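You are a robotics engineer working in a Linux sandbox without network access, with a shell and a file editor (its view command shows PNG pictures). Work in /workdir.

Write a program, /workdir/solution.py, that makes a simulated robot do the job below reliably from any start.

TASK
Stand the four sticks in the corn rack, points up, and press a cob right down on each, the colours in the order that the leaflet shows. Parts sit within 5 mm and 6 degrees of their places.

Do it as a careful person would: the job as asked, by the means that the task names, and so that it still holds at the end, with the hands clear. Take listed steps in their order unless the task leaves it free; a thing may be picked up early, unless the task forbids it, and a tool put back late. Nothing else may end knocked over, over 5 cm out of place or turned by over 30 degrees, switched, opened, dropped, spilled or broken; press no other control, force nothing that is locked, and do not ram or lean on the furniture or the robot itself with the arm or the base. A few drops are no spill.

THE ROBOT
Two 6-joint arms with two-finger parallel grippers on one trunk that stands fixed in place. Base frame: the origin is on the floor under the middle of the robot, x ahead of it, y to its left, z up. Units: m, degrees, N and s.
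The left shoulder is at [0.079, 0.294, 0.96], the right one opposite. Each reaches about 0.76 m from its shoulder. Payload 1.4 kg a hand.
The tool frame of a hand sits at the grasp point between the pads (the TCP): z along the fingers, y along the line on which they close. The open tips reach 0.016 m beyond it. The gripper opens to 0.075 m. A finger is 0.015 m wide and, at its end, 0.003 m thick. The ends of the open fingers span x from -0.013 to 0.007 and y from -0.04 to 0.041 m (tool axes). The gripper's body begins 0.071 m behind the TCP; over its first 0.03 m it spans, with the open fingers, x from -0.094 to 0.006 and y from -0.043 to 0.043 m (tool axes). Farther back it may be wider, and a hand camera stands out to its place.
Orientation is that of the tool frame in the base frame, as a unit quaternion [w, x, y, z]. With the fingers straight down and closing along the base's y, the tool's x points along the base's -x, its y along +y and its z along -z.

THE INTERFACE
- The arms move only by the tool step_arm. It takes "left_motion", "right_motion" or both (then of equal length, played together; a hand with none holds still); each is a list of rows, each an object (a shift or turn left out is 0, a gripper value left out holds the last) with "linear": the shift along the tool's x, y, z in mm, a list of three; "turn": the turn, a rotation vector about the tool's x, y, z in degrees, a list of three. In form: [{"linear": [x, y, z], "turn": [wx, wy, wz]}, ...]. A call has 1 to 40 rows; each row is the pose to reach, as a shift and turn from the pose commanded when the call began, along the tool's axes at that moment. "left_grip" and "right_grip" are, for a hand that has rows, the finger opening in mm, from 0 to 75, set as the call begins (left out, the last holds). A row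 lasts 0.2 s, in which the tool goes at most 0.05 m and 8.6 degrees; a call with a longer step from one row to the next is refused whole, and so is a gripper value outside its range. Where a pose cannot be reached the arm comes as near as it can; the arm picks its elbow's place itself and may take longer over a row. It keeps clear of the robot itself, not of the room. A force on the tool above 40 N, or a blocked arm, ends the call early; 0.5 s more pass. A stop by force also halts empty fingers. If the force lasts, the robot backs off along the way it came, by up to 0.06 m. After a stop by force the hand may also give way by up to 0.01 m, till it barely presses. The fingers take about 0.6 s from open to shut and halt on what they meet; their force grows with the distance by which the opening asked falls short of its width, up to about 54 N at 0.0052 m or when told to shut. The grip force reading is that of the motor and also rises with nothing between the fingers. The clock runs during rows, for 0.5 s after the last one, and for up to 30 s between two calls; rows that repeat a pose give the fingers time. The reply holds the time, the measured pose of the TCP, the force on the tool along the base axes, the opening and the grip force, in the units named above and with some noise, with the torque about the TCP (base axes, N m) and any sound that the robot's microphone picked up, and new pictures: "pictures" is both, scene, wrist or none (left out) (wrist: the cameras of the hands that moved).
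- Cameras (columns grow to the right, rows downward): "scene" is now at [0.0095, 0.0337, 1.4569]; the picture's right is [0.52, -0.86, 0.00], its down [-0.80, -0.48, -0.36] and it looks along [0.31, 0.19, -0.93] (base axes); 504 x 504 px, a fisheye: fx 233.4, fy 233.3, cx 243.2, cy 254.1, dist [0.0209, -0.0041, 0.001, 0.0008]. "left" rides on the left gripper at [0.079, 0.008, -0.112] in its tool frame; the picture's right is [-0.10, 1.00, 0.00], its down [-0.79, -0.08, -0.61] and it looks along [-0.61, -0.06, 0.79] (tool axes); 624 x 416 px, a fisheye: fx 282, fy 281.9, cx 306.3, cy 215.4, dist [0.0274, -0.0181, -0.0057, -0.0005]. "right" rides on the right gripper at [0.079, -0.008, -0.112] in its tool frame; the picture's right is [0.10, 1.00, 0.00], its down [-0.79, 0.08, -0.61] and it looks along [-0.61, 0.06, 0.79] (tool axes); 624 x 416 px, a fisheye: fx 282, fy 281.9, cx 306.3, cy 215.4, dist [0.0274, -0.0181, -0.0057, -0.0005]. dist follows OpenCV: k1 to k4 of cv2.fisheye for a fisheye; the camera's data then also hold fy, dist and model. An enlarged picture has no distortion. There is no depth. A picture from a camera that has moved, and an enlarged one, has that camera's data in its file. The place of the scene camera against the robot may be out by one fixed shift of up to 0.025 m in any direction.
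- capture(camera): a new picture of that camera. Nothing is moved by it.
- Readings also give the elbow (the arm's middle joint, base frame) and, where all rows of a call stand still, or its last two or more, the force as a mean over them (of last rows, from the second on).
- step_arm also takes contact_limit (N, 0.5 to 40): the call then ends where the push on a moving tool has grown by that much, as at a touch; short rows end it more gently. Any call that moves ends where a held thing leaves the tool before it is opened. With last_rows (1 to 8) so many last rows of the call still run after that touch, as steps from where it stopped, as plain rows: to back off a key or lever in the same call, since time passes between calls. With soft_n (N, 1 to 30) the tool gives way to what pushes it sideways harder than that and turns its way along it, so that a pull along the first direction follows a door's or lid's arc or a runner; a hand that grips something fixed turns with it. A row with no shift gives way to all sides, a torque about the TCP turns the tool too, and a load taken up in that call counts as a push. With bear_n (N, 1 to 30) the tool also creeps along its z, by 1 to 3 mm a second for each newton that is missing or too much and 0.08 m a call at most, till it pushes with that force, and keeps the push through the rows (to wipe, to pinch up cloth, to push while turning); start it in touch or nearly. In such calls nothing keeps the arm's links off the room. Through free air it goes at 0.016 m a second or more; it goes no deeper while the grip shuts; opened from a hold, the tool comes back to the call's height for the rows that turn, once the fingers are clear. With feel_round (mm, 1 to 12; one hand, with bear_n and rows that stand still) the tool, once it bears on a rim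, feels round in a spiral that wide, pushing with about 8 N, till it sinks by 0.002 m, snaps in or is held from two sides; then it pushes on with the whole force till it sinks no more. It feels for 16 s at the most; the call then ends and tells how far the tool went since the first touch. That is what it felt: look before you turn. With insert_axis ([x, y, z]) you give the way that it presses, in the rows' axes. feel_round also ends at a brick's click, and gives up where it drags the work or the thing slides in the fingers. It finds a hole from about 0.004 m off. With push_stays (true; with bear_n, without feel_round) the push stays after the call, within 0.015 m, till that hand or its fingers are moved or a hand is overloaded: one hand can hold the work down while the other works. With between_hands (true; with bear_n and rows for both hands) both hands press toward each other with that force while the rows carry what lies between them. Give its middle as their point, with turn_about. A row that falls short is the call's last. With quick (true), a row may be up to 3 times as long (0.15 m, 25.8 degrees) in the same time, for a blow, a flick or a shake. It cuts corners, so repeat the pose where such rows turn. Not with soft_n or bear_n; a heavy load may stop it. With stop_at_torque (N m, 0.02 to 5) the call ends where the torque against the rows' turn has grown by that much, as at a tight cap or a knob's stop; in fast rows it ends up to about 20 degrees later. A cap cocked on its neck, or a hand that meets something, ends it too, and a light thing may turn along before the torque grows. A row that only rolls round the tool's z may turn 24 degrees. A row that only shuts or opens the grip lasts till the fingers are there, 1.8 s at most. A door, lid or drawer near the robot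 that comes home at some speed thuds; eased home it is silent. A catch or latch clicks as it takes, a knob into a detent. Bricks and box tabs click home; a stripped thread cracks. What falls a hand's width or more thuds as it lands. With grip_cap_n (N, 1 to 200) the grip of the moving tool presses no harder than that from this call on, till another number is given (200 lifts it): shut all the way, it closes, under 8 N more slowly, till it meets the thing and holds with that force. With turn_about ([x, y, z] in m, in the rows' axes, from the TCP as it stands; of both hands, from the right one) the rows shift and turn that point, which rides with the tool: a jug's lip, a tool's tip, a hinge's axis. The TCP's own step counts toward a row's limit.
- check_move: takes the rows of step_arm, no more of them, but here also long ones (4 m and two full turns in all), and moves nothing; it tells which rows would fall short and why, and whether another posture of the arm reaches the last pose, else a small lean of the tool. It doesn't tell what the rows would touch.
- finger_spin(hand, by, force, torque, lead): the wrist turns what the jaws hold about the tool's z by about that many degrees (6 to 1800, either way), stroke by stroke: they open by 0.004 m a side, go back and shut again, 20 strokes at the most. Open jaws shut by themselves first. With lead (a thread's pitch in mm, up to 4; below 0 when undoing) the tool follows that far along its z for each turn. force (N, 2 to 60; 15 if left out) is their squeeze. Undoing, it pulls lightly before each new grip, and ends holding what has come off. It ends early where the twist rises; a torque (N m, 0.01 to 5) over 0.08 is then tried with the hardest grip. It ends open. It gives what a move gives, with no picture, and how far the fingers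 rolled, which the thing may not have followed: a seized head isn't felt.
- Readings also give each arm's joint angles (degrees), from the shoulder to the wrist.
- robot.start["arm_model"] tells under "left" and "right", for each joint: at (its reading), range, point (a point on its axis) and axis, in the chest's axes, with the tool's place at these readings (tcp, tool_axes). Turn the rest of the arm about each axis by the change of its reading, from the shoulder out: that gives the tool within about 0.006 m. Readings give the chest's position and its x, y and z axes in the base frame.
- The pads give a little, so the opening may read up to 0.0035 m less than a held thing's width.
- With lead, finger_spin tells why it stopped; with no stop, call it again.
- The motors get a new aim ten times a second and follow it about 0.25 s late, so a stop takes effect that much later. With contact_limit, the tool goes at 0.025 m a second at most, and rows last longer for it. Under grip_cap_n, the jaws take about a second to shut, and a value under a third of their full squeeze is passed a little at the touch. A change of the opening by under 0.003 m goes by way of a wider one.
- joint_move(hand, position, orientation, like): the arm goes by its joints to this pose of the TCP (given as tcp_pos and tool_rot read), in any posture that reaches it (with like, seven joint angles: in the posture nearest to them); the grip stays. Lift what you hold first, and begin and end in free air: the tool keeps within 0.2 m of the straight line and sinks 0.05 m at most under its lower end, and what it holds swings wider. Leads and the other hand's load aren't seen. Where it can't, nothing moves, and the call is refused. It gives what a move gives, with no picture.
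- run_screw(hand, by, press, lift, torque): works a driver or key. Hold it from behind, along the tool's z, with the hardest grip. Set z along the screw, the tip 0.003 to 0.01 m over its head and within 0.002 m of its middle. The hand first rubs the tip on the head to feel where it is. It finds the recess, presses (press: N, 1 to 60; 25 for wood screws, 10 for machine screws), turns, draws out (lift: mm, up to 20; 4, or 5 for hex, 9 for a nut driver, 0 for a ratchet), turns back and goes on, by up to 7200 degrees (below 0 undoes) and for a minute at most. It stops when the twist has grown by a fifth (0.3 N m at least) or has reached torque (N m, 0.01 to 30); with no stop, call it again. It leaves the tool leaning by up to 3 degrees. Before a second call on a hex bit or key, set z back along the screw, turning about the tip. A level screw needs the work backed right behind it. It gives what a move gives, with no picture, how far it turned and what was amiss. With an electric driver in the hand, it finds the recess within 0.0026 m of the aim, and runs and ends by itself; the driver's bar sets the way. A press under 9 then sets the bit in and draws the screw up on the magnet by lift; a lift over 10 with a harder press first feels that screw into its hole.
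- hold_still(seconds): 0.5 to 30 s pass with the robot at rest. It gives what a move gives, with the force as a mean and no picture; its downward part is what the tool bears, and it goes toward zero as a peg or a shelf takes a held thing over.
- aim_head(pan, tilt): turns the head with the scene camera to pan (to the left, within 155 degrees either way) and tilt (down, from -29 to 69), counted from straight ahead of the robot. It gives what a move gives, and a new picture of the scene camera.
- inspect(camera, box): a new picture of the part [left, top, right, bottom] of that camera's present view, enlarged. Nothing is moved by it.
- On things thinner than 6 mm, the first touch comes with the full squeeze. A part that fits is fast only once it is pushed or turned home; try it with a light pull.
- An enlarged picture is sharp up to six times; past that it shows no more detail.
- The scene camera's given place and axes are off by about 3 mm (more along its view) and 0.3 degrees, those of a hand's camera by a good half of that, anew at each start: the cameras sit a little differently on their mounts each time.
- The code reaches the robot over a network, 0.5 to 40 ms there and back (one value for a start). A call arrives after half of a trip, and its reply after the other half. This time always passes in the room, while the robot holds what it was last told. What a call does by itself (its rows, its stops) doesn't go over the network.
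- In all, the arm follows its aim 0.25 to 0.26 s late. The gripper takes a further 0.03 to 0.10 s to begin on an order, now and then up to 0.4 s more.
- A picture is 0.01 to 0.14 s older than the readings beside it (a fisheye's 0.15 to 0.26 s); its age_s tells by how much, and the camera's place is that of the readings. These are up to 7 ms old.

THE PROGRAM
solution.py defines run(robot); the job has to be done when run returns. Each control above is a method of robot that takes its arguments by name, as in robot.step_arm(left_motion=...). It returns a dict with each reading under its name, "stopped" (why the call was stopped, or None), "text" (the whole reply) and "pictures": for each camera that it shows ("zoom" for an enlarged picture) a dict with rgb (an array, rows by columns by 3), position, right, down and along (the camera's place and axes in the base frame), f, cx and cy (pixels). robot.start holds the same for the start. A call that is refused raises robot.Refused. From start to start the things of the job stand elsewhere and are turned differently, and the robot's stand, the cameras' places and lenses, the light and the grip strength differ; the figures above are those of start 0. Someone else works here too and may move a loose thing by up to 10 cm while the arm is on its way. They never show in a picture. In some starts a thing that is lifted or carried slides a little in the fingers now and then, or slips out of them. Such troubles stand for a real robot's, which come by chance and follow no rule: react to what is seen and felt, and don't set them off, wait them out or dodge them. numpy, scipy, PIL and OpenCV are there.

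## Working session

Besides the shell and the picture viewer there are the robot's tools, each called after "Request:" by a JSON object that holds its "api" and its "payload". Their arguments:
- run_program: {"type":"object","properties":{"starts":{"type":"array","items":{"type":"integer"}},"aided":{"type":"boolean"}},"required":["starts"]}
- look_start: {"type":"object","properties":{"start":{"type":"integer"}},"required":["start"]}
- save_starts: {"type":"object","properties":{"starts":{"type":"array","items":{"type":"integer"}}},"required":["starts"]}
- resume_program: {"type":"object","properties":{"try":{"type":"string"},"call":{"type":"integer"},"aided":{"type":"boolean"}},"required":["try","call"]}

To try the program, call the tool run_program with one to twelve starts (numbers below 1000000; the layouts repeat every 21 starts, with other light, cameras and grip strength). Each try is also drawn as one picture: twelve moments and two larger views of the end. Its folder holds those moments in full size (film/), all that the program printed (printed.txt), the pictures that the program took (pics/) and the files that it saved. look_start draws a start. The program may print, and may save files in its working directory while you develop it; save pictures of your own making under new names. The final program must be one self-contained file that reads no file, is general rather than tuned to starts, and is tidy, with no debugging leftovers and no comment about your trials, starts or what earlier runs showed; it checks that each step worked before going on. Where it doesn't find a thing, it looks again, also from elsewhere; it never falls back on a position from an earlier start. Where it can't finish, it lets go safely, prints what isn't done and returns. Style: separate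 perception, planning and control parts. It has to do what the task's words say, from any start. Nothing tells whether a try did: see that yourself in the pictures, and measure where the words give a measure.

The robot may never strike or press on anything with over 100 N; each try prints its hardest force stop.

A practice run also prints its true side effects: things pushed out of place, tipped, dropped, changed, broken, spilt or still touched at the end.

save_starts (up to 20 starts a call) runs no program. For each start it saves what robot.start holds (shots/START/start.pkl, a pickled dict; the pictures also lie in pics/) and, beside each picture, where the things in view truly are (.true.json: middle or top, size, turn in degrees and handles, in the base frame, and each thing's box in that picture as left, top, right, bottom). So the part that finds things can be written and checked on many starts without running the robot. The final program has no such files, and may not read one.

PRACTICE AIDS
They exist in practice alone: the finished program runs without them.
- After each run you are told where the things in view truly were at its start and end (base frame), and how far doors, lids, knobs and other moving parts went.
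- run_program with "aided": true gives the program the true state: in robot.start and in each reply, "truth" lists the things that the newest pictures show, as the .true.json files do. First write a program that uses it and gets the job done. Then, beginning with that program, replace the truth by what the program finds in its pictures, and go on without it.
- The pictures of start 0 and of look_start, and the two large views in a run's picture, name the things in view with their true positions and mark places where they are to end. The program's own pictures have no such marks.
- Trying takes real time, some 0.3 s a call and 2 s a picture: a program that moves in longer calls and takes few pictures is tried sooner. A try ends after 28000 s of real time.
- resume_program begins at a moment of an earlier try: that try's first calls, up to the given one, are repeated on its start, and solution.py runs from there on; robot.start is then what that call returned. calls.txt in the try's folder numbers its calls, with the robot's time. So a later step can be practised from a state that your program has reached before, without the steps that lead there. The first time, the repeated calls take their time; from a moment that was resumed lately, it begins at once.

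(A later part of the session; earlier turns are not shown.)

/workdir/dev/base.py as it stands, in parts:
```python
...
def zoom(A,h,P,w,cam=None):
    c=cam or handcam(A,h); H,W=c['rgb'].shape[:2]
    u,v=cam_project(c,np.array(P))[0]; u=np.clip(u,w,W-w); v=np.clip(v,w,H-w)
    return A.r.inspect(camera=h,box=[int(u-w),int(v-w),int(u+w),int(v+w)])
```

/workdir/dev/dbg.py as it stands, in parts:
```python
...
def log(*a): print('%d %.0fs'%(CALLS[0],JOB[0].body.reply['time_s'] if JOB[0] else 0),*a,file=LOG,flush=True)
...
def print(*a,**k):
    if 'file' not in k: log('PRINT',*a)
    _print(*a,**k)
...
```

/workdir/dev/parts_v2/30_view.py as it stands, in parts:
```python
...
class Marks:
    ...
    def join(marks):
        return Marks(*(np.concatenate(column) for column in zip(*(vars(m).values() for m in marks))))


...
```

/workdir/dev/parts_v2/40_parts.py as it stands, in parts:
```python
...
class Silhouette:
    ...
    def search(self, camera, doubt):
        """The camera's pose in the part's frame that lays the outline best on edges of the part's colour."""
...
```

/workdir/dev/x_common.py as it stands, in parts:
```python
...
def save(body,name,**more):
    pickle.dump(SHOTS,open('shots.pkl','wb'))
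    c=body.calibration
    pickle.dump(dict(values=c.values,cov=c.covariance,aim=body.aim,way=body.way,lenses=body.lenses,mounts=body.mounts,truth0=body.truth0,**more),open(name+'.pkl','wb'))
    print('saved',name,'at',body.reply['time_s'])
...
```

View /workdir/pics/m1.png

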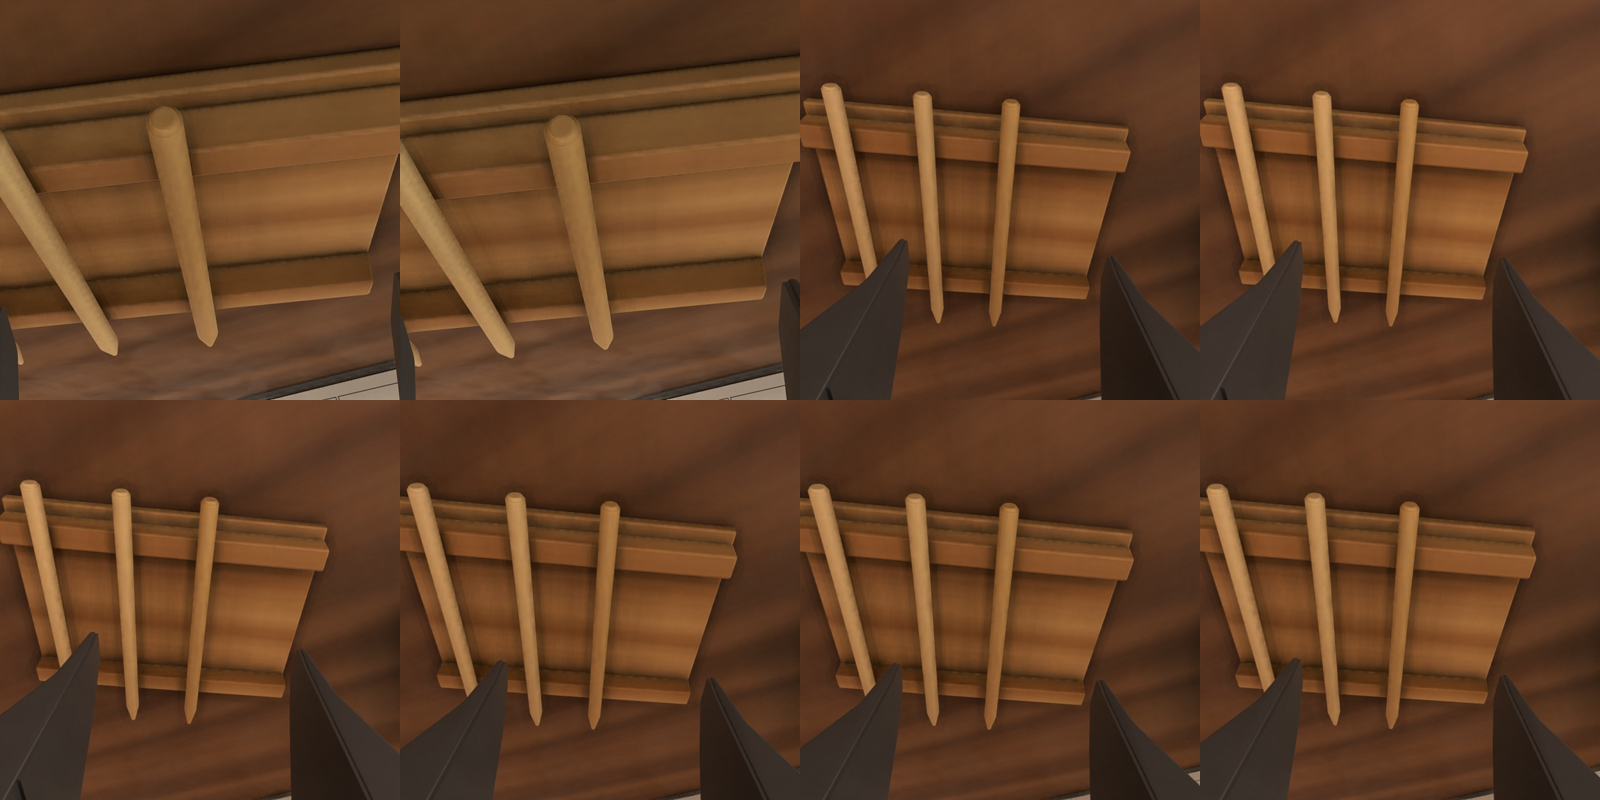

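```bash
cd /workdir/runs; sed -n '/^def confirm_part/,/^def right_edge/p' /workdir/dev/parts/45_table.py; grep -A30 "supply cob 2" 032_start109/log.txt | sed -n 1,48p | cut -c1-260
```

```text
def confirm_part(view, spotted, hidden):
    """A spotted part, the right way round and fitted to its outline; None if the outline isn't there."""
    shape = spotted.shape
    doubt = pose_doubt([0.008, 0.003, 0.008], [4 * DEG, 3 * DEG], shape.length / 2)
    ways = [spotted, replace(spotted, pose=part_pose(spotted.at(shape.length), -spotted.axis))]
    fit = max((Fit([view], [Guess(part, doubt)], hidden) for part in ways), key=Fit.merit)
    if fit.agreement(0) < (0.82 if shape is STICK else 0.68):
        return None
    pose = fit.as_seen(0, fit.part_pose(0))
    return replace(spotted, pose=part_pose(pose[:3, 3], pose[:3, 2]), merit=fit.merit())


def right_edge(view, inside):
704 823s supply cob 2 real 1275s
705 823s   find white -> [[512, 94, 770]]
705 823s pick left white cob .
711 835s     fit063 ['l'] white cob agree 0.88 moved [-4.3  1.7 -2.  -1.4 -2.9 -0. ] views
711 835s     fit064 ['l'] white cob agree 0.69 moved [-2.5 -8.8  0.4 -4.1 -1.6  0. ] views
711 835s     confirm left white cob [510.9  93.8 771. ] merit 0.51
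720 846s   approach left [ 1.1 -0.8  0.7] [-3.5  0.8 -3.6] [ 2.7 -1.3  4. ]
722 848s   feed left . -> [1.2 0.4 0.5] F [-6.4  2.3  0.4]
724 849s   creep left . . -> [-1.1  0.3  0. ] F [ 1.6 -2.6  0.9]
725 850s   close_on left white cob -> 0.0435
731 853s     fit065 ['l'] white cob agree 0.87 moved [-4.8  0.4  4.   0.3  4.2 -0. ] views
731 853s set_in left 2 white cob .
742 869s     fit066 ['l', 'r'] stick agree 0.00 1.00 moved [ 0.  -0.  -0.  -0.2 -0.3 -0. ] white cob agree 0.99 0.96 moved [ 3.3  0.5  0.5  0.8 -1.1  0. ] views [ 0.4 -0.7 -0.3  0.1 -0.   0. ] [-0.5  0.7 -0.5 -0.  -0.  -0.1]
742 869s   take_aim left 2 . . -> offset [ 4.5  1.6 18.5] tilt 1.1 doubt 4.65 grip [-3.   0.8 87.2] truth [0.702, 0.132, 0.971] tilt 1
748 880s   approach left [-0.5 -2.4  2. ] [ 0.5  0.2 -1.2] [ 0.4 -0.1 -0.4]
752 882s     fit067 ['l', 'r'] stick agree 0.00 1.00 moved [ 0.1 -0.1 -0.  -0.2 -0.2 -0. ] white cob agree 1.00 0.96 moved [ 0.4  0.1 -0.3  0.2  0.  -0.1] views [ 0.4 -0.5 -0.4  0.1 -0.   0. ] [-0.5  0.6 -0.5 -0.  -0.  -0.1]
752 882s   take_aim left 2 . . -> offset [ 0.   0.1 12.2] tilt 0.2 doubt 4.62 grip [-3.4  0.9 87.6] truth [0.699, 0.132, 0.964] tilt 0
752 882s   approach left
757 887s     fit068 ['l', 'r', 's'] stick agree 0.00 1.00 0.00 moved [ 0.1 -0.1  0.1 -0.3 -0.2 -0. ] white cob agree 1.00 0.97 0.95 moved [-0.  -0.1 -0.1  0.   0.  -0. ] views [ 0.4 -0.5 -0.2  0.1 -0.   0. ] [-0.5  0.7 -0.5 -0.  -0.  -0.1] [-0.1  0.9  0.4 -0.1
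757 887s   take_aim left 2 . . -> offset [ 0.2 -0.1 12.4] tilt 0.3 doubt 4.49 grip [-3.4  1.  87.7] truth [0.699, 0.132, 0.964] tilt 0
760 895s   approach left
765 897s     fit069 ['l', 'r', 's'] stick agree 0.00 1.00 0.00 moved [-0.1 -0.1  0.  -0.3  0.2  0. ] white cob agree 1.00 0.96 0.94 moved [ 0.3  0.2 -0.   0.  -0.1 -0.1] views [ 0.2 -0.   0.2  0.1 -0.1  0. ] [-0.3  0.1 -0.1 -0.  -0.  -0.1] [ 0.   0.7  0.4 -0.1
765 897s   take_aim left 2 . . -> offset [ 0.1 -0.2 13.3] tilt 0.4 doubt 4.75 grip [-3.5  0.9 87.7] truth [0.699, 0.132, 0.964] tilt 0
770 908s   approach left [0.7 0.8 0.3]
775 910s     fit070 ['l', 'r', 's'] stick agree 0.00 0.99 0.00 moved [-0.1 -0.1  0.  -0.3  0.1  0. ] white cob agree 1.00 0.98 0.96 moved [ 0.2  0.1  0.2 -0.1 -0.1 -0. ] views [ 0.  -0.3 -0.1  0.1 -0.   0. ] [-1.5  0.7 -0.2 -0.1 -0.1 -0.1] [ 0.   0.8  0.4 -0.1
775 910s   take_aim left 2 . . -> offset [-0.5 -1.1 11.3] tilt 0.2 doubt 4.58 grip [-3.6  0.7 87.6] truth [0.699, 0.132, 0.963] tilt 0
778 916s   approach left
783 918s     fit071 ['l', 'r', 's'] stick agree 0.00 0.99 0.00 moved [ 0.1 -0.1  0.  -0.4  0.1  0. ] white cob agree 1.00 0.98 0.96 moved [-0.1 -0.  -0.1  0.   0.1 -0. ] views [-0.2 -0.2 -0.   0.1 -0.   0. ] [ 0.7  0.7  0.4 -0.1  0.1 -0. ] [ 0.2  0.8  0.4 -0.1
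783 918s   take_aim left 2 . . -> offset [-0.4 -1.3 11.6] tilt 0.2 doubt 4.62 grip [-3.6  0.8 87.7] truth [0.699, 0.132, 0.963] tilt 0
786 924s   approach left
791 927s     fit072 ['l', 'r', 's'] stick agree 0.00 0.99 0.00 moved [-0.1 -0.  -0.  -0.2  0.1 -0. ] white cob agree 1.00 0.97 0.96 moved [-0.1 -0.4  0.  -0.   0.  -0.1] views [ 0.1 -0.2  0.3  0.1 -0.1  0. ] [-1.   0.9  0.1 -0.1 -0.1 -0.1] [ 0.1  0.7  0.4 -0.1
--
819 958s supply cob 2 real 1581s
819 958s set_in left 2 white cob .
830 982s     fit078 ['l', 'r'] stick agree 0.00 1.00 moved [ 0.1 -0.1 -0.  -0.1 -0.2  0. ] white cob agree 0.99 0.97 moved [ 0.1  0.2  0.6  0.  -0.2 -0.1] views [ 1.6 -0.6 -0.   0.1  0.   0.1] [-0.7  0.8 -1.2 -0.  -0.1 -0.1]
830 982s   take_aim left 2 . . -> offset [-0.4  1.6 17.6] tilt 0.2 doubt 4.70 grip [-3.3  0.8 87. ] truth [0.699, 0.136, 0.969] tilt 0
834 990s   approach left [0.2 0.2 2.6] [0.2 0.1 0.1]
839 992s     fit079 ['l', 'r', 's'] stick agree 0.00 1.00 0.00 moved [ 0.1 -0.1  0.  -0.2 -0.2  0. ] white cob agree 1.00 0.98 0.96 moved [-0.1 -0.  -0.3 -0.   0.1 -0. ] views [ 2.  -0.8  0.4  0.1  0.   0.1] [-0.8  1.1 -1.2 -0.1 -0.1 -0.1] [ 0.5  0.9  0.5 -0.1
839 992s   take_aim left 2 . . -> offset [-0.3  0.  11.9] tilt 0.1 doubt 4.52 grip [-3.3  0.8 87.4] truth [0.699, 0.134, 0.963] tilt 0
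842 999s   approach left
847 1001s     fit080 ['l', 'r', 's'] stick agree 0.00 0.99 0.00 moved [ 0.  -0.1 -0.  -0.3 -0.   0. ] white cob agree 1.00 0.98 0.97 moved [-0.  -0.5  0.1 -0.  -0.  -0.1] views [ 1.9 -0.6  0.1  0.1  0.   0.1] [-1.3  1.1 -1.  -0.1 -0.1 -0.1] [ 0.6  0.9  0.5 -0.
847 1001s   take_aim left 2 . . -> offset [-0.5 -1.3 12.3] tilt 0.1 doubt 4.59 grip [-3.2  1.3 87.2] truth [0.699, 0.133, 0.964] tilt 0
849 1010s   approach left [0.4 1.  0. ]
854 1012s     fit081 ['l', 'r', 's'] stick agree 0.00 0.99 0.00 moved [ 0.  -0.1  0.  -0.3 -0.  -0. ] white cob agree 1.00 0.98 0.99 moved [-0.   0.1  0.   0.1  0.  -0.1] views [ 1.7 -0.6 -0.   0.1  0.   0.1] [-1.2  1.  -1.  -0.1 -0.1 -0.1] [ 0.5  0.8  0.5 -0.
854 1012s   take_aim left 2 . . -> offset [-0.5 -1.4 12. ] tilt 0.1 doubt 4.58 grip [-3.2  1.2 87.2] truth [0.699, 0.133, 0.963] tilt 0
856 1019s   approach left [0.6 0.2 0.2]
861 1022s     fit082 ['l', 'r', 's'] stick agree 0.00 0.99 0.00 moved [ 0.  -0.1 -0.  -0.3 -0.   0. ] white cob agree 1.00 0.98 0.99 moved [ 0.3  0.3 -0.2 -0.1 -0.  -0.1] views [ 1.7 -0.3  0.2  0.   0.   0.1] [-1.2  1.  -0.9 -0.1 -0.1 -0.1] [ 0.5  0.8  0.5 -0.
861 1022s   take_aim left 2 . . -> offset [-0.2 -0.3 12.1] tilt 0.4 doubt 4.59 grip [-3.5  0.8 87.3] truth [0.699, 0.134, 0.963] tilt 1
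```

```bash
cd /workdir/runs; cat > /workdir/dev/stack.py <<'E'
import sys,glob
from PIL import Image
# stack.py run:fit ...
ims=[Image.open(glob.glob('/workdir/runs/*%s/fit%03d.jpg'%(a.split(':')[0],int(a.split(':')[1])))[-1] if 0 else sorted(glob.glob('/workdir/runs/*%s/fit%03d.jpg'%(a.split(':')[0],int(a.split(':')[1]))))[-1]) for a in sys.argv[1:]]
W=Image.new('RGB',(1560,2080)); x=y=0
for im in ims:
    if x+im.width>1560: x=0; y+=520
    W.paste(im,(x,y)); x+=im.width
W.crop((0,0,1560,y+520)).save('/workdir/pics/m1.png')
E
for r in 111 114 117 108; do grep -B3 "cannot be lined up" 032_start$r/log.txt | grep -E "fit|take_aim" | cut -c1-150 | sed "s/^/$r /"; done; python3 /workdir/dev/stack.py 109:68 109:70
```

```text
111 950 1138s     fit093 ['l', 'r', 's'] stick agree 0.96 0.00 0.00 moved [-0.1 -0.1  0.   0.1  0.4  0. ] red cob agree 0.98 0.00 0.97 moved [ 0.1  0.1  0
111 950 1138s   take_aim left 3 . . -> offset [-0.4 -0.6 12.6] tilt 0.5 doubt 4.19 grip [ 0.6 -0.3 56.8] truth [0.702, -0.076, 0.963] tilt 1
111 1016 1229s     fit105 ['l', 'r', 's'] stick agree 0.96 0.00 0.00 moved [-0.1 -0.1  0.  -0.   0.4 -0. ] red cob agree 0.99 0.00 0.99 moved [-0.1 -0.1 -
111 1016 1229s   take_aim left 3 . . -> offset [-0.1 -0.3 11.2] tilt 0.1 doubt 4.21 grip [-0.7 -0.7 57.5] truth [0.701, -0.076, 0.963] tilt 0
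114 1293 1537s     fit112 ['r', 'l', 's'] stick agree 0.00 0.95 1.00 moved [ 0.1  0.1  0.1 -0.2 -0.2 -0. ] white cob agree 1.00 0.90 0.85 moved [-0.   0.2
114 1293 1537s   take_aim right 2 . . -> offset [ 0.4  0.5 10.5] tilt 0.2 doubt 2.00 grip [-6.9 -1.2 89.2] truth [0.744, -0.116, 0.964] tilt 1
114 1391 1644s     fit124 ['r', 'l', 's'] stick agree 0.00 0.98 1.00 moved [-0.2 -0.1 -0.1 -0.1 -0.1 -0. ] white cob agree 1.00 0.94 0.90 moved [ 0.1 -0. 
114 1391 1644s   take_aim right 2 . . -> offset [1.2 0.6 7. ] tilt 0.3 doubt 2.28 grip [-6.9 -0.8 89. ] truth [0.744, -0.115, 0.959] tilt 1
114 1511 1787s     fit139 ['r', 'l', 's'] stick agree 0.00 0.98 1.00 moved [-0.  -0.   0.1 -0.1 -0.2 -0. ] white cob agree 0.96 0.91 0.87 moved [ 0.  -0. 
114 1511 1787s   take_aim right 2 . . -> offset [ 0.1  1.  10.9] tilt 0.2 doubt 2.20 grip [-4.  -1.2 82.6] truth [0.744, -0.115, 0.964] tilt 0
117 1004 1230s     fit093 ['r', 'l', 's'] stick agree 0.00 1.00 0.00 moved [-0.1  0.1  0.2  0.6  0.4  0. ] white cob agree 0.99 0.98 0.87 moved [ 0.2  0. 
117 1004 1230s   take_aim right 2 . . -> offset [ 0.  -1.1 12.5] tilt 0.1 doubt 4.62 grip [-3.4 -0.9 90.5] truth [0.702, -0.009, 0.963] tilt 0
117 1122 1380s     fit105 ['r', 'l', 's'] stick agree 0.00 0.98 0.00 moved [ 0.   0.2  0.1  0.5  0.2 -0. ] white cob agree 1.00 0.97 0.86 moved [ 0.1 -0. 
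117 1122 1380s   take_aim right 2 . . -> offset [ 1.5  2.1 10.9] tilt 0.1 doubt 4.59 grip [-3.4 -1.3 90.1] truth [0.703, -0.006, 0.961] tilt 0
117 1250 1525s     fit120 ['r', 'l', 's'] stick agree 0.00 1.00 0.00 moved [-0.1  0.1  0.2  0.5  0.2  0. ] white cob agree 1.00 0.96 0.85 moved [ 0.1 -0. 
117 1250 1525s   take_aim right 2 . . -> offset [ 0.5  0.1 12. ] tilt 0.2 doubt 4.64 grip [-3.4 -1.3 89.2] truth [0.702, -0.007, 0.963] tilt 0
117 1359 1648s     fit132 ['r', 'l', 's'] stick agree 0.00 1.00 0.00 moved [-0.2  0.1  0.1  0.5  0.2  0. ] white cob agree 0.99 0.93 0.87 moved [ 0.1  0.4
117 1359 1648s   take_aim right 2 . . -> offset [ 0.5  0.3 12. ] tilt 0.4 doubt 4.59 grip [-3.  -1.3 88.8] truth [0.702, -0.008, 0.962] tilt 0
117 1473 1785s     fit144 ['r', 'l', 's'] stick agree 1.00 0.99 0.00 moved [-0.   0.3  0.4  0.1 -0.2  0. ] white cob agree 1.00 0.97 0.86 moved [ 1.   0. 
117 1473 1785s   take_aim right 2 . . -> offset [ 3.  -4.7 11.7] tilt 0.5 doubt 0.68 grip [-4.2 -1.2 88.8] truth [0.702, -0.009, 0.964] tilt 1
108 768 910s     fit065 ['l', 'r', 's'] stick agree 0.94 0.92 0.00 moved [ 0.1  0.1 -0.1  0.3  0.4 -0. ] yellow cob agree 0.94 0.66 0.98 moved [ 0.2  0.2 
108 768 910s   take_aim left 0 . . -> offset [-0.3 -0.1  5.6] tilt 0.1 doubt 1.28 grip [-0.2  2.8 75.4] truth [0.753, 0.187, 0.956] tilt 2
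108 922 1120s     fit086 ['l', 'r', 's'] stick agree 1.00 0.00 0.00 moved [-0.1 -0.1 -0.1 -0.   0.6  0. ] purple cob agree 0.99 0.80 1.00 moved [ 0.  -0. 
108 922 1120s   take_aim left 1 . . -> offset [ 2.   0.4 13. ] tilt 0.2 doubt 3.70 grip [ 1.4  0.7 75.1] truth [0.754, 0.115, 0.964] tilt 0
108 996 1222s     fit098 ['l', 'r', 's'] stick agree 1.00 0.00 0.00 moved [-0.1 -0.1 -0.1  0.1  0.6  0. ] purple cob agree 0.98 0.85 1.00 moved [-0.   0. 
108 996 1222s   take_aim left 1 . . -> offset [-0.1  0.2 11.6] tilt 0.1 doubt 3.73 grip [ 1.5  0.5 75.3] truth [0.752, 0.115, 0.963] tilt 0
108 1140 1392s     fit113 ['l', 'r', 's'] stick agree 0.00 1.00 0.00 moved [-0.1 -0.1 -0.  -0.3  0.4 -0. ] purple cob agree 0.98 0.96 1.00 moved [-0.2  0.
108 1140 1392s   take_aim left 1 . . -> offset [ 1.   0.2 14.9] tilt 0.2 doubt 5.00 grip [ 0.1  0.2 92. ] truth [0.754, 0.118, 0.965] tilt 0
108 1261 1546s     fit125 ['l', 'r', 's'] stick agree 0.00 0.93 0.00 moved [-0.2  0.   0.  -0.1  0.6 -0. ] purple cob agree 0.98 0.99 1.00 moved [ 0.7  0.
108 1261 1546s   take_aim left 1 . . -> offset [-0.3 -0.6 13.1] tilt 0.6 doubt 4.96 grip [-0.1  0.6 91.7] truth [0.751, 0.116, 0.963] tilt 0
108 1383 1698s     fit137 ['l', 'r', 's'] stick agree 0.00 1.00 0.00 moved [ 0.1 -0.1 -0.1 -0.2 -0.  -0. ] purple cob agree 0.98 0.98 1.00 moved [ 0.  -0.
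108 1383 1698s   take_aim left 1 . . -> offset [ 0.2 -0.9 10.9] tilt 0.1 doubt 4.46 grip [ 0.   0.6 92.3] truth [0.751, 0.115, 0.962] tilt 0
108 1513 1856s     fit152 ['l', 'r', 's'] stick agree 1.00 0.00 0.00 moved [-0.1 -0.1 -0.1 -0.1  0.7  0. ] purple cob agree 0.98 0.75 0.97 moved [ 0.2  0.
108 1513 1856s   take_aim left 1 . . -> offset [-0.6 -1.   9.5] tilt 0.2 doubt 4.07 grip [ 1.2  0.4 60.2] truth [0.752, 0.114, 0.961] tilt 1
108 1582 1945s     fit164 ['l', 'r', 's'] stick agree 1.00 0.00 0.00 moved [-0.1 -0.2 -0.1 -0.   0.5  0. ] purple cob agree 0.98 0.77 0.97 moved [ 0.1  0.
108 1582 1945s   take_aim left 1 . . -> offset [ 0.4 -0.4 11.3] tilt 0.0 doubt 4.05 grip [ 1.5  0.3 60.8] truth [0.754, 0.115, 0.963] tilt 1
108 1659 2048s     fit176 ['l', 'r', 's'] stick agree 1.00 0.00 0.00 moved [-0.1 -0.2 -0.1  0.   0.6  0. ] purple cob agree 0.98 0.75 0.96 moved [ 0.2 -0.
108 1659 2048s   take_aim left 1 . . -> offset [ 0.   0.7 10.3] tilt 0.2 doubt 4.08 grip [ 1.2  0.5 60.5] truth [0.754, 0.116, 0.962] tilt 1
```

View /workdir/pics/m1.png

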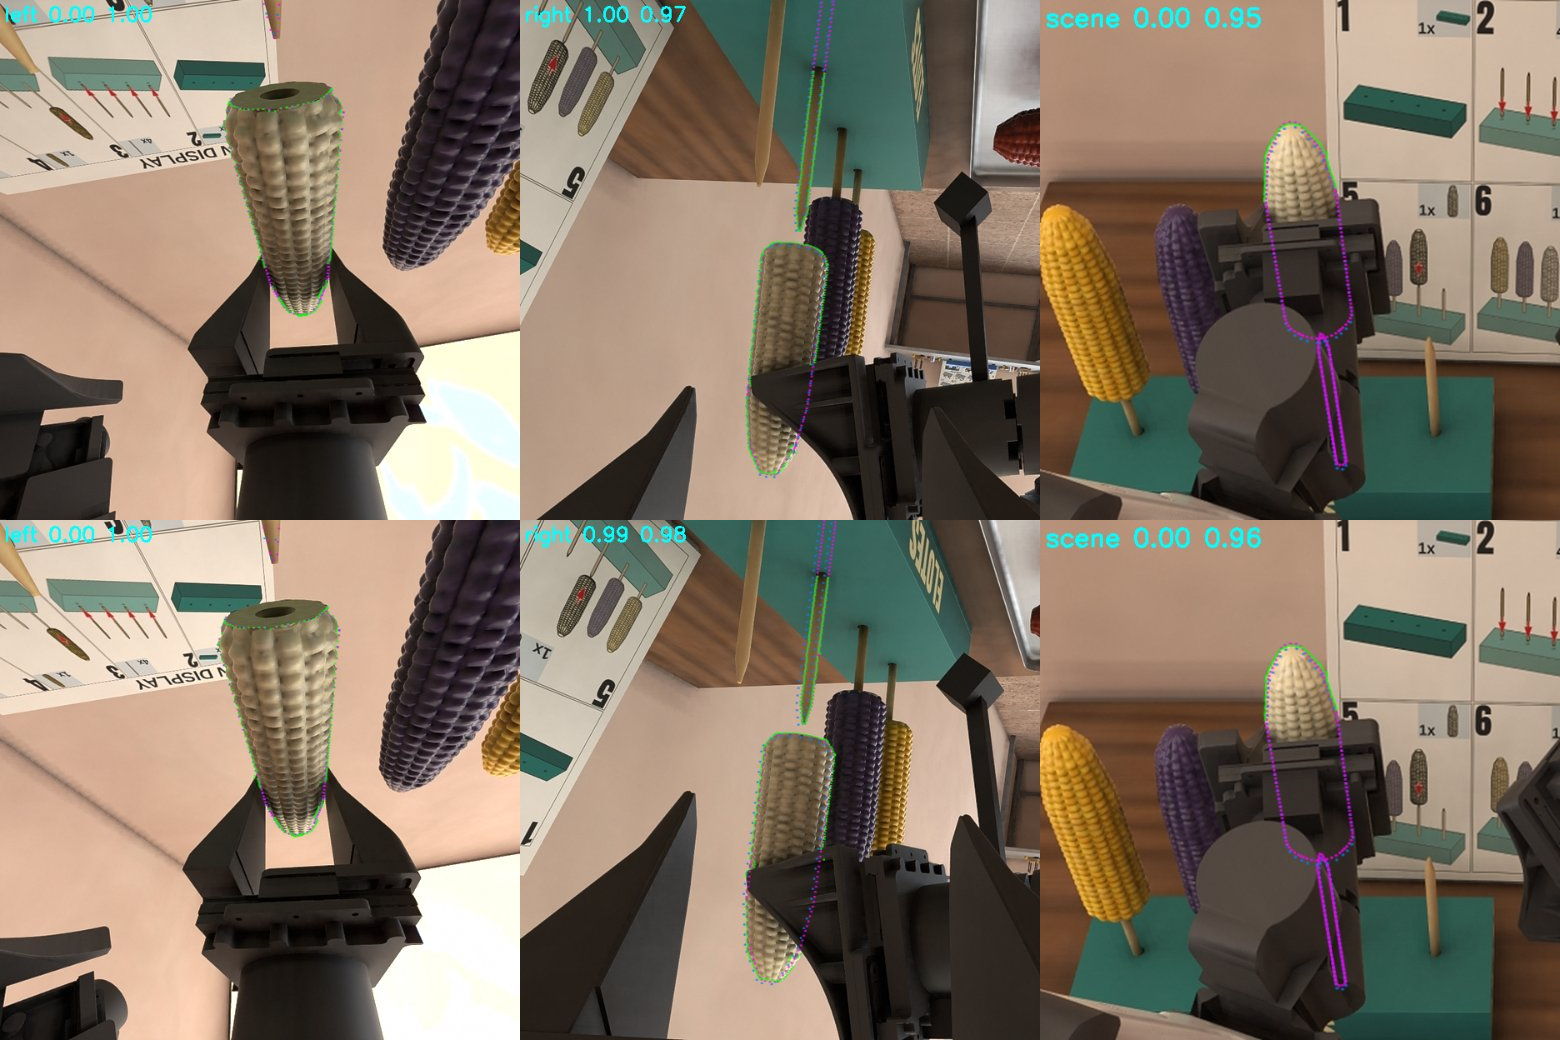

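```bash
cd /workdir/runs; f(){ grep -B$3 -m1 "$2" 032_start$1/log.txt | grep -v "     fit" | cut -c1-170; echo; }; f 114 "does not go right down" 22; f 115 "does not go in" 40; grep -h STOPPED 032*/log.txt | sed -E 's/^[0-9]+ [0-9]+s//; s/row [0-9]+//' | sort | uniq -c
```

```text
246 291s   approach left [-1.  -0.1 -1.9] [ 0.4 -0.1  1. ] [ 0.3  0.2 -0.6]
251 293s   take_aim left 0 . . -> offset [-0.8  0.1  6.3] tilt 0.4 doubt 0.27 grip [  0.2  -1.4 105.8] truth [0.74, 0.024, 0.856] tilt 0
259 308s   approach left [-0.5  1.1 -1.1] [0.8 0.5 2.7] [-0.9  0.6 -2.2] [-0.1  0.5 -2.5]
261 310s   feed left . -> [-1.6  1.  -8.7] F [-1.7  1.6  2.7]
263 311s   enter left . -> False
271 316s   take_aim left 0 . . -> offset [-2.8 -1.6  1.4] tilt 0.9 doubt 0.31 grip [  0.7  -0.1 106.6] truth [0.738, 0.023, 0.852] tilt 0
277 325s   approach left [ 0.6  2.6 -2.1] [0.5 0.5 0.9] [-0.2 -0.5  0.5]
281 328s   take_aim left 0 . . -> offset [-0.7 -0.   8.4] tilt 0.1 doubt 0.31 grip [  0.5  -0.3 106.1] truth [0.74, 0.025, 0.858] tilt 1
289 341s   approach left [-0.4  0.3 -1.4] [ 0.2 -0.1  2.3] [ 0.2 -0.3  0.8] [0.3 0.2 0.4]
291 344s   feed left . -> [ -1.4   0.4 -10.8] F [-2.7  2.   3. ]
293 345s   enter left . -> False
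301 350s   take_aim left 0 . . -> offset [-0.6  0.4  6.2] tilt 0.2 doubt 0.30 grip [  0.5  -0.1 106.5] truth [0.74, 0.025, 0.856] tilt 0
309 363s   approach left [ 0.3  1.3 -0.6] [1.3 0.7 4.6] [0.8 0.9 0.6] [-1.   0.8 -5.3]
311 365s   feed left . -> [-0.5  0.4 -4. ] F [0.9 0.4 1.8]
311 365s   enter left . -> True
313 368s   feed left . -> [ -7.9   3.2 -33. ] F [-5.5  0.7  5. ]
317 370s   push left . . -> [741.9  26.5 886.9]
317 370s   press left -> False
319 372s PRINT stick 1: the stick does not go right down

588 664s   take_aim right 3 . . -> offset [-2.4 -0.4  5.1] tilt 1.0 doubt 0.33 grip [-0.4  1.5 77.3] truth [0.7, -0.146, 0.855] tilt 1
594 673s   approach right [ 0.1 -0.6  3. ] [-1.  -0.6 -1.9] [-0.2 -0.2 -0.5]
598 676s   take_aim right 3 . . -> offset [0.5 0.8 7.3] tilt 0.1 doubt 0.33 grip [-0.2  1.7 77.1] truth [0.702, -0.146, 0.857] tilt 0
606 688s   approach right [ 0.5  0.5 -0.4] [-0.9 -0.1 -0.3] [1.1 0.3 2.7] [-0.3 -0.5 -2.5]
608 691s   feed right . -> [-0.4 -0.4 -8.2] F [-5.5 -1.7  4.1]
610 692s   enter right . -> False
615 695s   take_aim right 3 . . -> offset [-2.2 -0.3  4.7] tilt 0.9 doubt 0.33 grip [-0.4  1.3 77.2] truth [0.7, -0.146, 0.855] tilt 1
621 704s   approach right [-0.8  0.6  0.5] [-0.1  0.9  1.7] [-0.4  0.9  1.2]
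625 707s   take_aim right 3 . . -> offset [ 0.6 -1.2  6. ] tilt 0.0 doubt 0.33 grip [-0.   1.5 76.9] truth [0.702, -0.148, 0.856] tilt 0
633 720s   approach right [-0.5  0.2 -1. ] [ 0.5 -0.2  0.2] [ 0.4 -0.1  2.1] [-0.2 -0.3 -2. ]
635 722s   feed right . -> [-0.6 -0.2 -9.4] F [-2.   0.4  4.6]
637 723s   enter right . -> False
642 726s   take_aim right 3 . . -> offset [-1.1 -1.7  6.1] tilt 0.5 doubt 0.33 grip [-0.8  1.3 77.3] truth [0.701, -0.148, 0.856] tilt 0
648 736s   approach right [-0.5  1.5  3. ] [-0.8  0.4 -1.1] [-0.8 -0.3 -1. ]
652 738s   take_aim right 3 . . -> offset [1.1 0.2 8. ] tilt 0.1 doubt 0.33 grip [-0.2  1.2 76.9] truth [0.703, -0.146, 0.858] tilt 0
660 751s   approach right [ 0.5 -0.3 -0.4] [0.3 0.2 1.6] [-0.2 -0.3 -1.2] [ 0.6 -0.1  0.5]
662 753s   feed right . -> [ -1.   -0.1 -11. ] F [-2.1  0.2  4.8]
664 754s   enter right . -> False
669 757s   take_aim right 3 . . -> offset [-1.3 -0.9  5.9] tilt 0.9 doubt 0.33 grip [-0.4  1.5 77.4] truth [0.701, -0.147, 0.856] tilt 1
675 767s   approach right [-0.6  1.1  1.7] [-0.8  0.5  0.2] [-0.5  0.  -0.3]
679 769s   take_aim right 3 . . -> offset [ 0.9 -1.3  7.5] tilt 0.3 doubt 0.34 grip [-0.2  1.6 76.9] truth [0.702, -0.147, 0.857] tilt 0
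681 773s   approach right [ 0.2  0.6 -0.3]
685 776s   take_aim right 3 . . -> offset [-0.  -0.4  6. ] tilt 0.1 doubt 0.33 grip [-0.1  1.6 76.6] truth [0.702, -0.147, 0.856] tilt 0
693 788s   approach right [ 0.1 -0.   0.8] [-0.   0.2 -0.9] [ 0.1 -0.1  0.9] [-0.  -0.3 -0.3]
695 791s   feed right . -> [ -0.7  -0.5 -10.3] F [-3.4 -0.1  5.9]
697 792s   enter right . -> False
702 794s   take_aim right 3 . . -> offset [-1.2 -0.5  5.1] tilt 0.9 doubt 0.33 grip [-0.3  1.5 77.2] truth [0.702, -0.147, 0.855] tilt 1
710 807s   approach right [-1.2  0.8  1.1] [0.2 0.9 3.1] [-0.   0.  -0.6] [-0.1  0.3 -1.3]
712 810s   feed right . -> [-0.8 -0.3 -8.6] F [-1.4 -0.5  4.1]
714 811s   enter right . -> False
714 811s PRINT stick 4: the stick does not go in

     14    STOPPED: stopped in  (left hand): the arm was blocked; the commanded pose is now the measured one
      3    STOPPED: stopped in  (left hand): the held thing left the tool; the commanded pose is now the measured one
      7    STOPPED: stopped in  (right hand): the arm was blocked; the commanded pose is now the measured one
```

```bash
cd /workdir/runs; python3 - <<'E'
import glob,re
for f in sorted(glob.glob('032*/log.txt')):
    L=open(f).read().split('\n'); out=[]; cur=None; truth=None
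    for i,l in enumerate(L):
        m=re.search(r'set_in (\w+) (\d) (.*?) \.',l)
        if m: cur=m.groups(); out.append('| %s%s%s '%(cur[0][0],cur[1],cur[2][0] if cur[2]=='stick' else 'C'))
        m=re.search(r'enter \w+ \. -> (\w+)',l)
        if m:
            fd=[x for x in L[i-4:i] if 'feed' in x][-1]; z=float(re.search(r'-> \[(.*?)\]',fd)[1].split()[2])
            out.append('%s%.0f'%('+' if m[1]=='True' else 'X',-z))
        if 'STOPPED' in l: out.append('S')
    print(f[9:12],''.join(out))
E
grep -h -B4 -A3 "STOPPED.*blocked" 032_start105/log.txt | grep -v "  fit" | cut -c1-150 | head -30
```

```text
105 | l0s +-0| l1s +0| l2s X10+-1| l3s X11X7+2| l0C +1S| l1C +-0| l2C +1S| l3C +-1S
106 | l0s +0| l1s +3| l2s +-2| l3s +-2| l0C +-1S| l1C +-1| l2C +-2| l3C +1
107 | l0s +-2
108 | l0s X11+2| l1s X10X8X10+5| l2s +1| r3s +-1| l0C | l0C +-2S| l1C | l1C | l1C | l1C | l1C | l1C | l1C | l1C 
109 | l0s X9X11+2| l1s +1| l2s +-2| l3s +0| l0C +-2S| l1C +-0| l2C | l2C | l2C | l2C | l2C | l2C | l2C | l2C 
110 
111 | l0s +-0| l1s +-0| l2s +-0| r3s +0| l0C +1SS| l1C +4| r2C +-0S| l3C | l3C | l3C +1S
113 | l0s X11+-0| l1s +-2| l2s +0| l3s +2| l0C +-1S| l1C +-0S| l2C S
114 | l0s X12X9X11+4| l0s +0| r1s +5| r2s +4| r3s +0| l0C +1S| r1C +1S| r2C | r2C | r2C | r2C +-1S| r3C +2S
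115 | l0s +1| l1s X10+-0| r2s +5| r3s X9X8X9X11X10X9| r3s +-1| l0C +1S| l1C +1S| r2C +-0S| r3C +-0S
116 | l0s +0| l1s +1| l2s +-0| l3s +1| l0C +-1S| l1C +1| l2C +1| l3C +-0
117 | l0s X10+-0| l1s X10+1| l2s +1| r3s X10X12+0| l0C +1S| l1C +1| r2C | r2C | r2C | r2C | r2C | r2C +-1S| l3C +6
671 791s   approach left [ 0.3 -0.5  0.6] [-0.6  0.  -1.5] [0.1 0.  0.7] [ 0.1 -0.2  0.3]
673 794s   feed left . -> [ 0.5  0.  -1.3] F [-4.1  1.1  0.5]
673 794s   enter left . -> True
675 796s   feed left . -> [ 0.3 -0.5 -1.6] F [-3.  -0.2  0.8]
677 796s   STOPPED: stopped in row 17 (left hand): the arm was blocked; the commanded pose is now the measured one
677 796s   SOUND: ['heard: snap']
679 801s   push left . . -> [704.7 163.8 909.7]
679 801s   press left -> True
--
908 1118s   approach left [-0.7  0.1 -2. ] [-0.3 -0.2 -2. ] [0.8 0.8 2.6] [-0.3  0.4  0. ]
910 1120s   feed left . -> [ 1.4  0.2 -0.6] F [-4.6  3.2 -0.8]
910 1120s   enter left . -> True
912 1122s   feed left . -> [ 0.4  0.5 -1.9] F [-4.6  3.5  0.4]
914 1122s   STOPPED: stopped in row 16 (left hand): the arm was blocked; the commanded pose is now the measured one
914 1122s   SOUND: ['heard: snap']
916 1127s   push left . . -> [697.2  20.2 922.8]
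916 1127s   press left -> True
--
986 1220s   approach left [-0.1  0.6 -2.5] [ 0.   0.1 -0.5] [-0.5  0.2 -1.6] [ 0.2 -0.3 -1.3]
988 1223s   feed left . -> [0.2 0.1 1.2] F [-1.2  0.7 -0.8]
988 1223s   enter left . -> True
990 1225s   feed left . -> [ 0.8 -0.6 -2.4] F [-6.2  4.5  1. ]
992 1225s   STOPPED: stopped in row 16 (left hand): the arm was blocked; the commanded pose is now the measured one
992 1225s   SOUND: ['heard: snap']
994 1230s   push left . . -> [705.5 -47.6 911.4]
994 1230s   press left -> True
```

```bash
cd /workdir/runs; grep -h -A1 "STOPPED.*blocked" 032*/log.txt | grep -E "STOPPED|SOUND" | sed -E 's/.*(row [0-9]+).*/\1/; s/.*heard: (.*)../\1|/' | tr '\n' ' '; echo; grep -A8 -m1 "STOPPED.*blocked" 032_start111/log.txt | cut -c1-130; for r in 111 113; do grep -B7 -A14 "held thing left" 032_start$r/log.txt | grep -v "     fit" | cut -c1-190; echo; done
```

```text
row 17 snap| row 16 snap| row 16 snap| row 13 snap| row 17 snap| row 16 snap| row 15 snap| row 18 snap| row 17 snap| row 14 snap| row 17 snap| row 17 snap| row 17 snap| row 15 snap| row 16 snap| row 15 snap| row 17 snap| row 15 snap| row 14 snap| row 16 snap| row 16 snap| 
648 756s   STOPPED: stopped in row 15 (left hand): the arm was blocked; the commanded pose is now the measured one
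648 756s   SOUND: ['heard: snap']
650 761s   push left . . -> [692.3 125.3 925.5]
650 761s   press left -> True
660 776s     fit053 ['s*'] stick agree 1.00 moved [-0.1  0.5  0.2  0.   0.2 -0. ] views
660 776s     fit054 ['s*'] stick agree 0.95 moved [-0.3  1.2  0.9  0.6  1.3  0. ] views
660 776s     fit055 ['s*'] stick agree 0.99 moved [-0.1  0.   0.3 -0.   0.4  0. ] views
660 776s     fit056 ['s*'] yellow cob agree 1.00 moved [-2.   2.2  0.3 -1.7 -1.6 -0. ] views
660 776s   take_stock . -> rack [697.2  20. ] stick1 [0.2 0.4 0.2] stick2 [1.2 0.5 0.9] stick3 [0.4 0.1 0.3] cob0 [-4.1  4.4  0.2]
673 788s     confirm left purple cob [534.  226.  768.8] merit 0.84
682 799s   approach left [1.4 1.1 4.2] [-1.4  0.2 -3.4] [ 1.3 -0.1  2. ]
684 801s   feed left . -> [-0.6  0.7 -1.8] F [0.2 0.5 0.6]
688 802s   creep left . . -> [0.2 0.5 1.4] F [ 0.6 -0.2  0.9]
689 804s   close_on left purple cob -> 0.0431
693 805s   STOPPED: stopped in row 4 (left hand): the held thing left the tool; the commanded pose is now the measured one
695 808s PRINT cob 2: the purple cob has slipped out of the left hand
695 808s recover .
707 815s   take_stock . -> rack [697.2  20. ] stick1 [0.1 0.4 0.1] stick2 [1.3 0.5 1. ] stick3 [0.3 0.1 0.3] cob0 [-3.9  4.4  0.2]
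707 815s search_table
713 815s supply cob 1 real 1246s
714 815s   find purple -> [[542, 231, 765]]
714 815s pick left purple cob .

741 858s     confirm left white cob [451.9 112.  764.3] merit 0.53
750 869s   approach left [0.6 0.5 2.9] [-0.6  0.1 -1.6] [-0.6 -0.1 -2.1]
752 871s   feed left . -> [-0.1  0.5  0.5] F [-0.1  0.4  1.2]
752 871s   creep left . . -> [-0.7  0.4 -1.5] F [-0.1  0.4  1.2]
753 873s   close_on left white cob -> 0.0435
757 873s   STOPPED: stopped in row 4 (left hand): the held thing left the tool; the commanded pose is now the measured one
759 876s PRINT cob 3: the white cob has slipped out of the left hand
759 876s recover .
768 882s   take_stock . -> rack [648.7 157.3] stick2 [-0.1  0.5  0. ] stick3 [0.1 0.1 0.1] cob0 [ 5.9 -3.9  1.5] cob1 [-2.7 -0.1  0.3]
768 882s search_table
774 882s supply cob 2 real 1369s
775 882s   find white -> [[449, 115, 764]]
775 882s pick left white cob .
781 899s     confirm left white cob [448.3 115.5 765.8] merit 0.52
786 905s   approach left [ 0.1  0.8 -0. ]
788 907s   feed left . -> [-0.5  0.6  0.2] F [ 0.4 -0.1  1.1]
790 907s   creep left . . -> [0.5 0.2 1.4] F [-2.1  0.   2.4]
791 909s   close_on left white cob -> 0.0433
797 912s set_in left 2 white cob .
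800 912s   STOPPED: stopped in row 10 (left hand): the held thing left the tool; the commanded pose is now the measured one
802 919s PRINT cob 3: the white cob has slipped out of the left hand
802 919s recover .
811 926s   take_stock . -> rack [648.7 157.3] stick2 [-0.1  0.4  0. ] stick3 [0.2 0.1 0.1] cob0 [ 5.8 -4.   1.6] cob1 [-2.9 -0.2  0.3]
811 926s search_table
817 926s supply cob 2 real 1452s
818 926s   find white -> [[550, 68, 770]]
818 926s pick left white cob .
```

```bash
cd /workdir/runs/032_start113; awk '$1>=818' log.txt | grep -v -E "\['s\*'\]|recover|search_table|take_stock|supply" | head -16 | cut -c1-200; cat > /workdir/dev/lastpics.py <<'E'
import json,glob,sys,numpy as np
from PIL import Image
# lastpics.py run hand|scene n [skip]
d=sorted(glob.glob('/workdir/runs/*%s'%sys.argv[1]))[-1]
key=lambda f:int(f.split('/')[-1].split('_')[0])
fs=[f for f in sorted(glob.glob(d+'/pics/*zoom.json'),key=key) if (json.load(open(f))['position'][2]<1.35)==(sys.argv[2]=='hand') or sys.argv[2]=='all']
n=int(sys.argv[3]); skip=int(sys.argv[4]) if len(sys.argv)>4 else 0
fs=fs[len(fs)-n-skip:len(fs)-skip]; print([key(f) for f in fs])
c=4 if n>6 else 3; s=1560//c; W=Image.new('RGB',(1560,s*((n+c-1)//c)))
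for i,f in enumerate(fs):
    im=Image.open(f[:-4]+'png').convert('RGB'); im.thumbnail((s,s)); W.paste(im,(s*(i%c),s*(i//c)))
W.save('/workdir/pics/m1.png')
E
python3 /workdir/dev/lastpics.py 113 all 3
```

```text
   [('stick', [464, -142, 751], -2, 0.65), ('stick', [467, -108, 751], -3, 0.59), ('stick', [464, -177, 749], -2, 0.67), ('yellow cob', [460, 190, 759], -3, 0.88), ('white cob', [453, 112, 762], -3, 0
818 926s   find white -> [[550, 68, 770]]
818 926s pick left white cob .
824 943s     fit081 ['l'] white cob agree 0.83 moved [-24.6   1.6  11.4   2.4   7.8  -0. ] views
824 943s     fit082 ['l'] white cob agree 0.84 moved [ -8.1   4.2  18.3   2.5 -11.4  -0. ] views
824 943s     confirm left white cob [523.1  71.6 776.5] merit 0.60
824 943s PRINT cob 3: the white cob is not where it was
839 954s   find white -> [[549, 68, 769]]
839 954s pick left white cob .
844 972s     fit088 ['l'] white cob agree 0.76 moved [-24.6   1.7  12.6   2.3   7.6  -0. ] views
844 972s     fit089 ['l'] white cob agree 0.92 moved [ -0.7   4.1   6.5   2.3 -15.5  -0. ] views
844 972s     confirm left white cob [524.3  71.4 776.9] merit 0.60
844 972s PRINT cob 3: the white cob is not where it was
859 983s   find white -> [[549, 68, 770]]
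859 983s pick left white cob .
864 1000s     fit095 ['l'] white cob agree 0.71 moved [-25.1   1.8  10.7   2.5   7.4  -0. ] views
[975, 976, 982]
```

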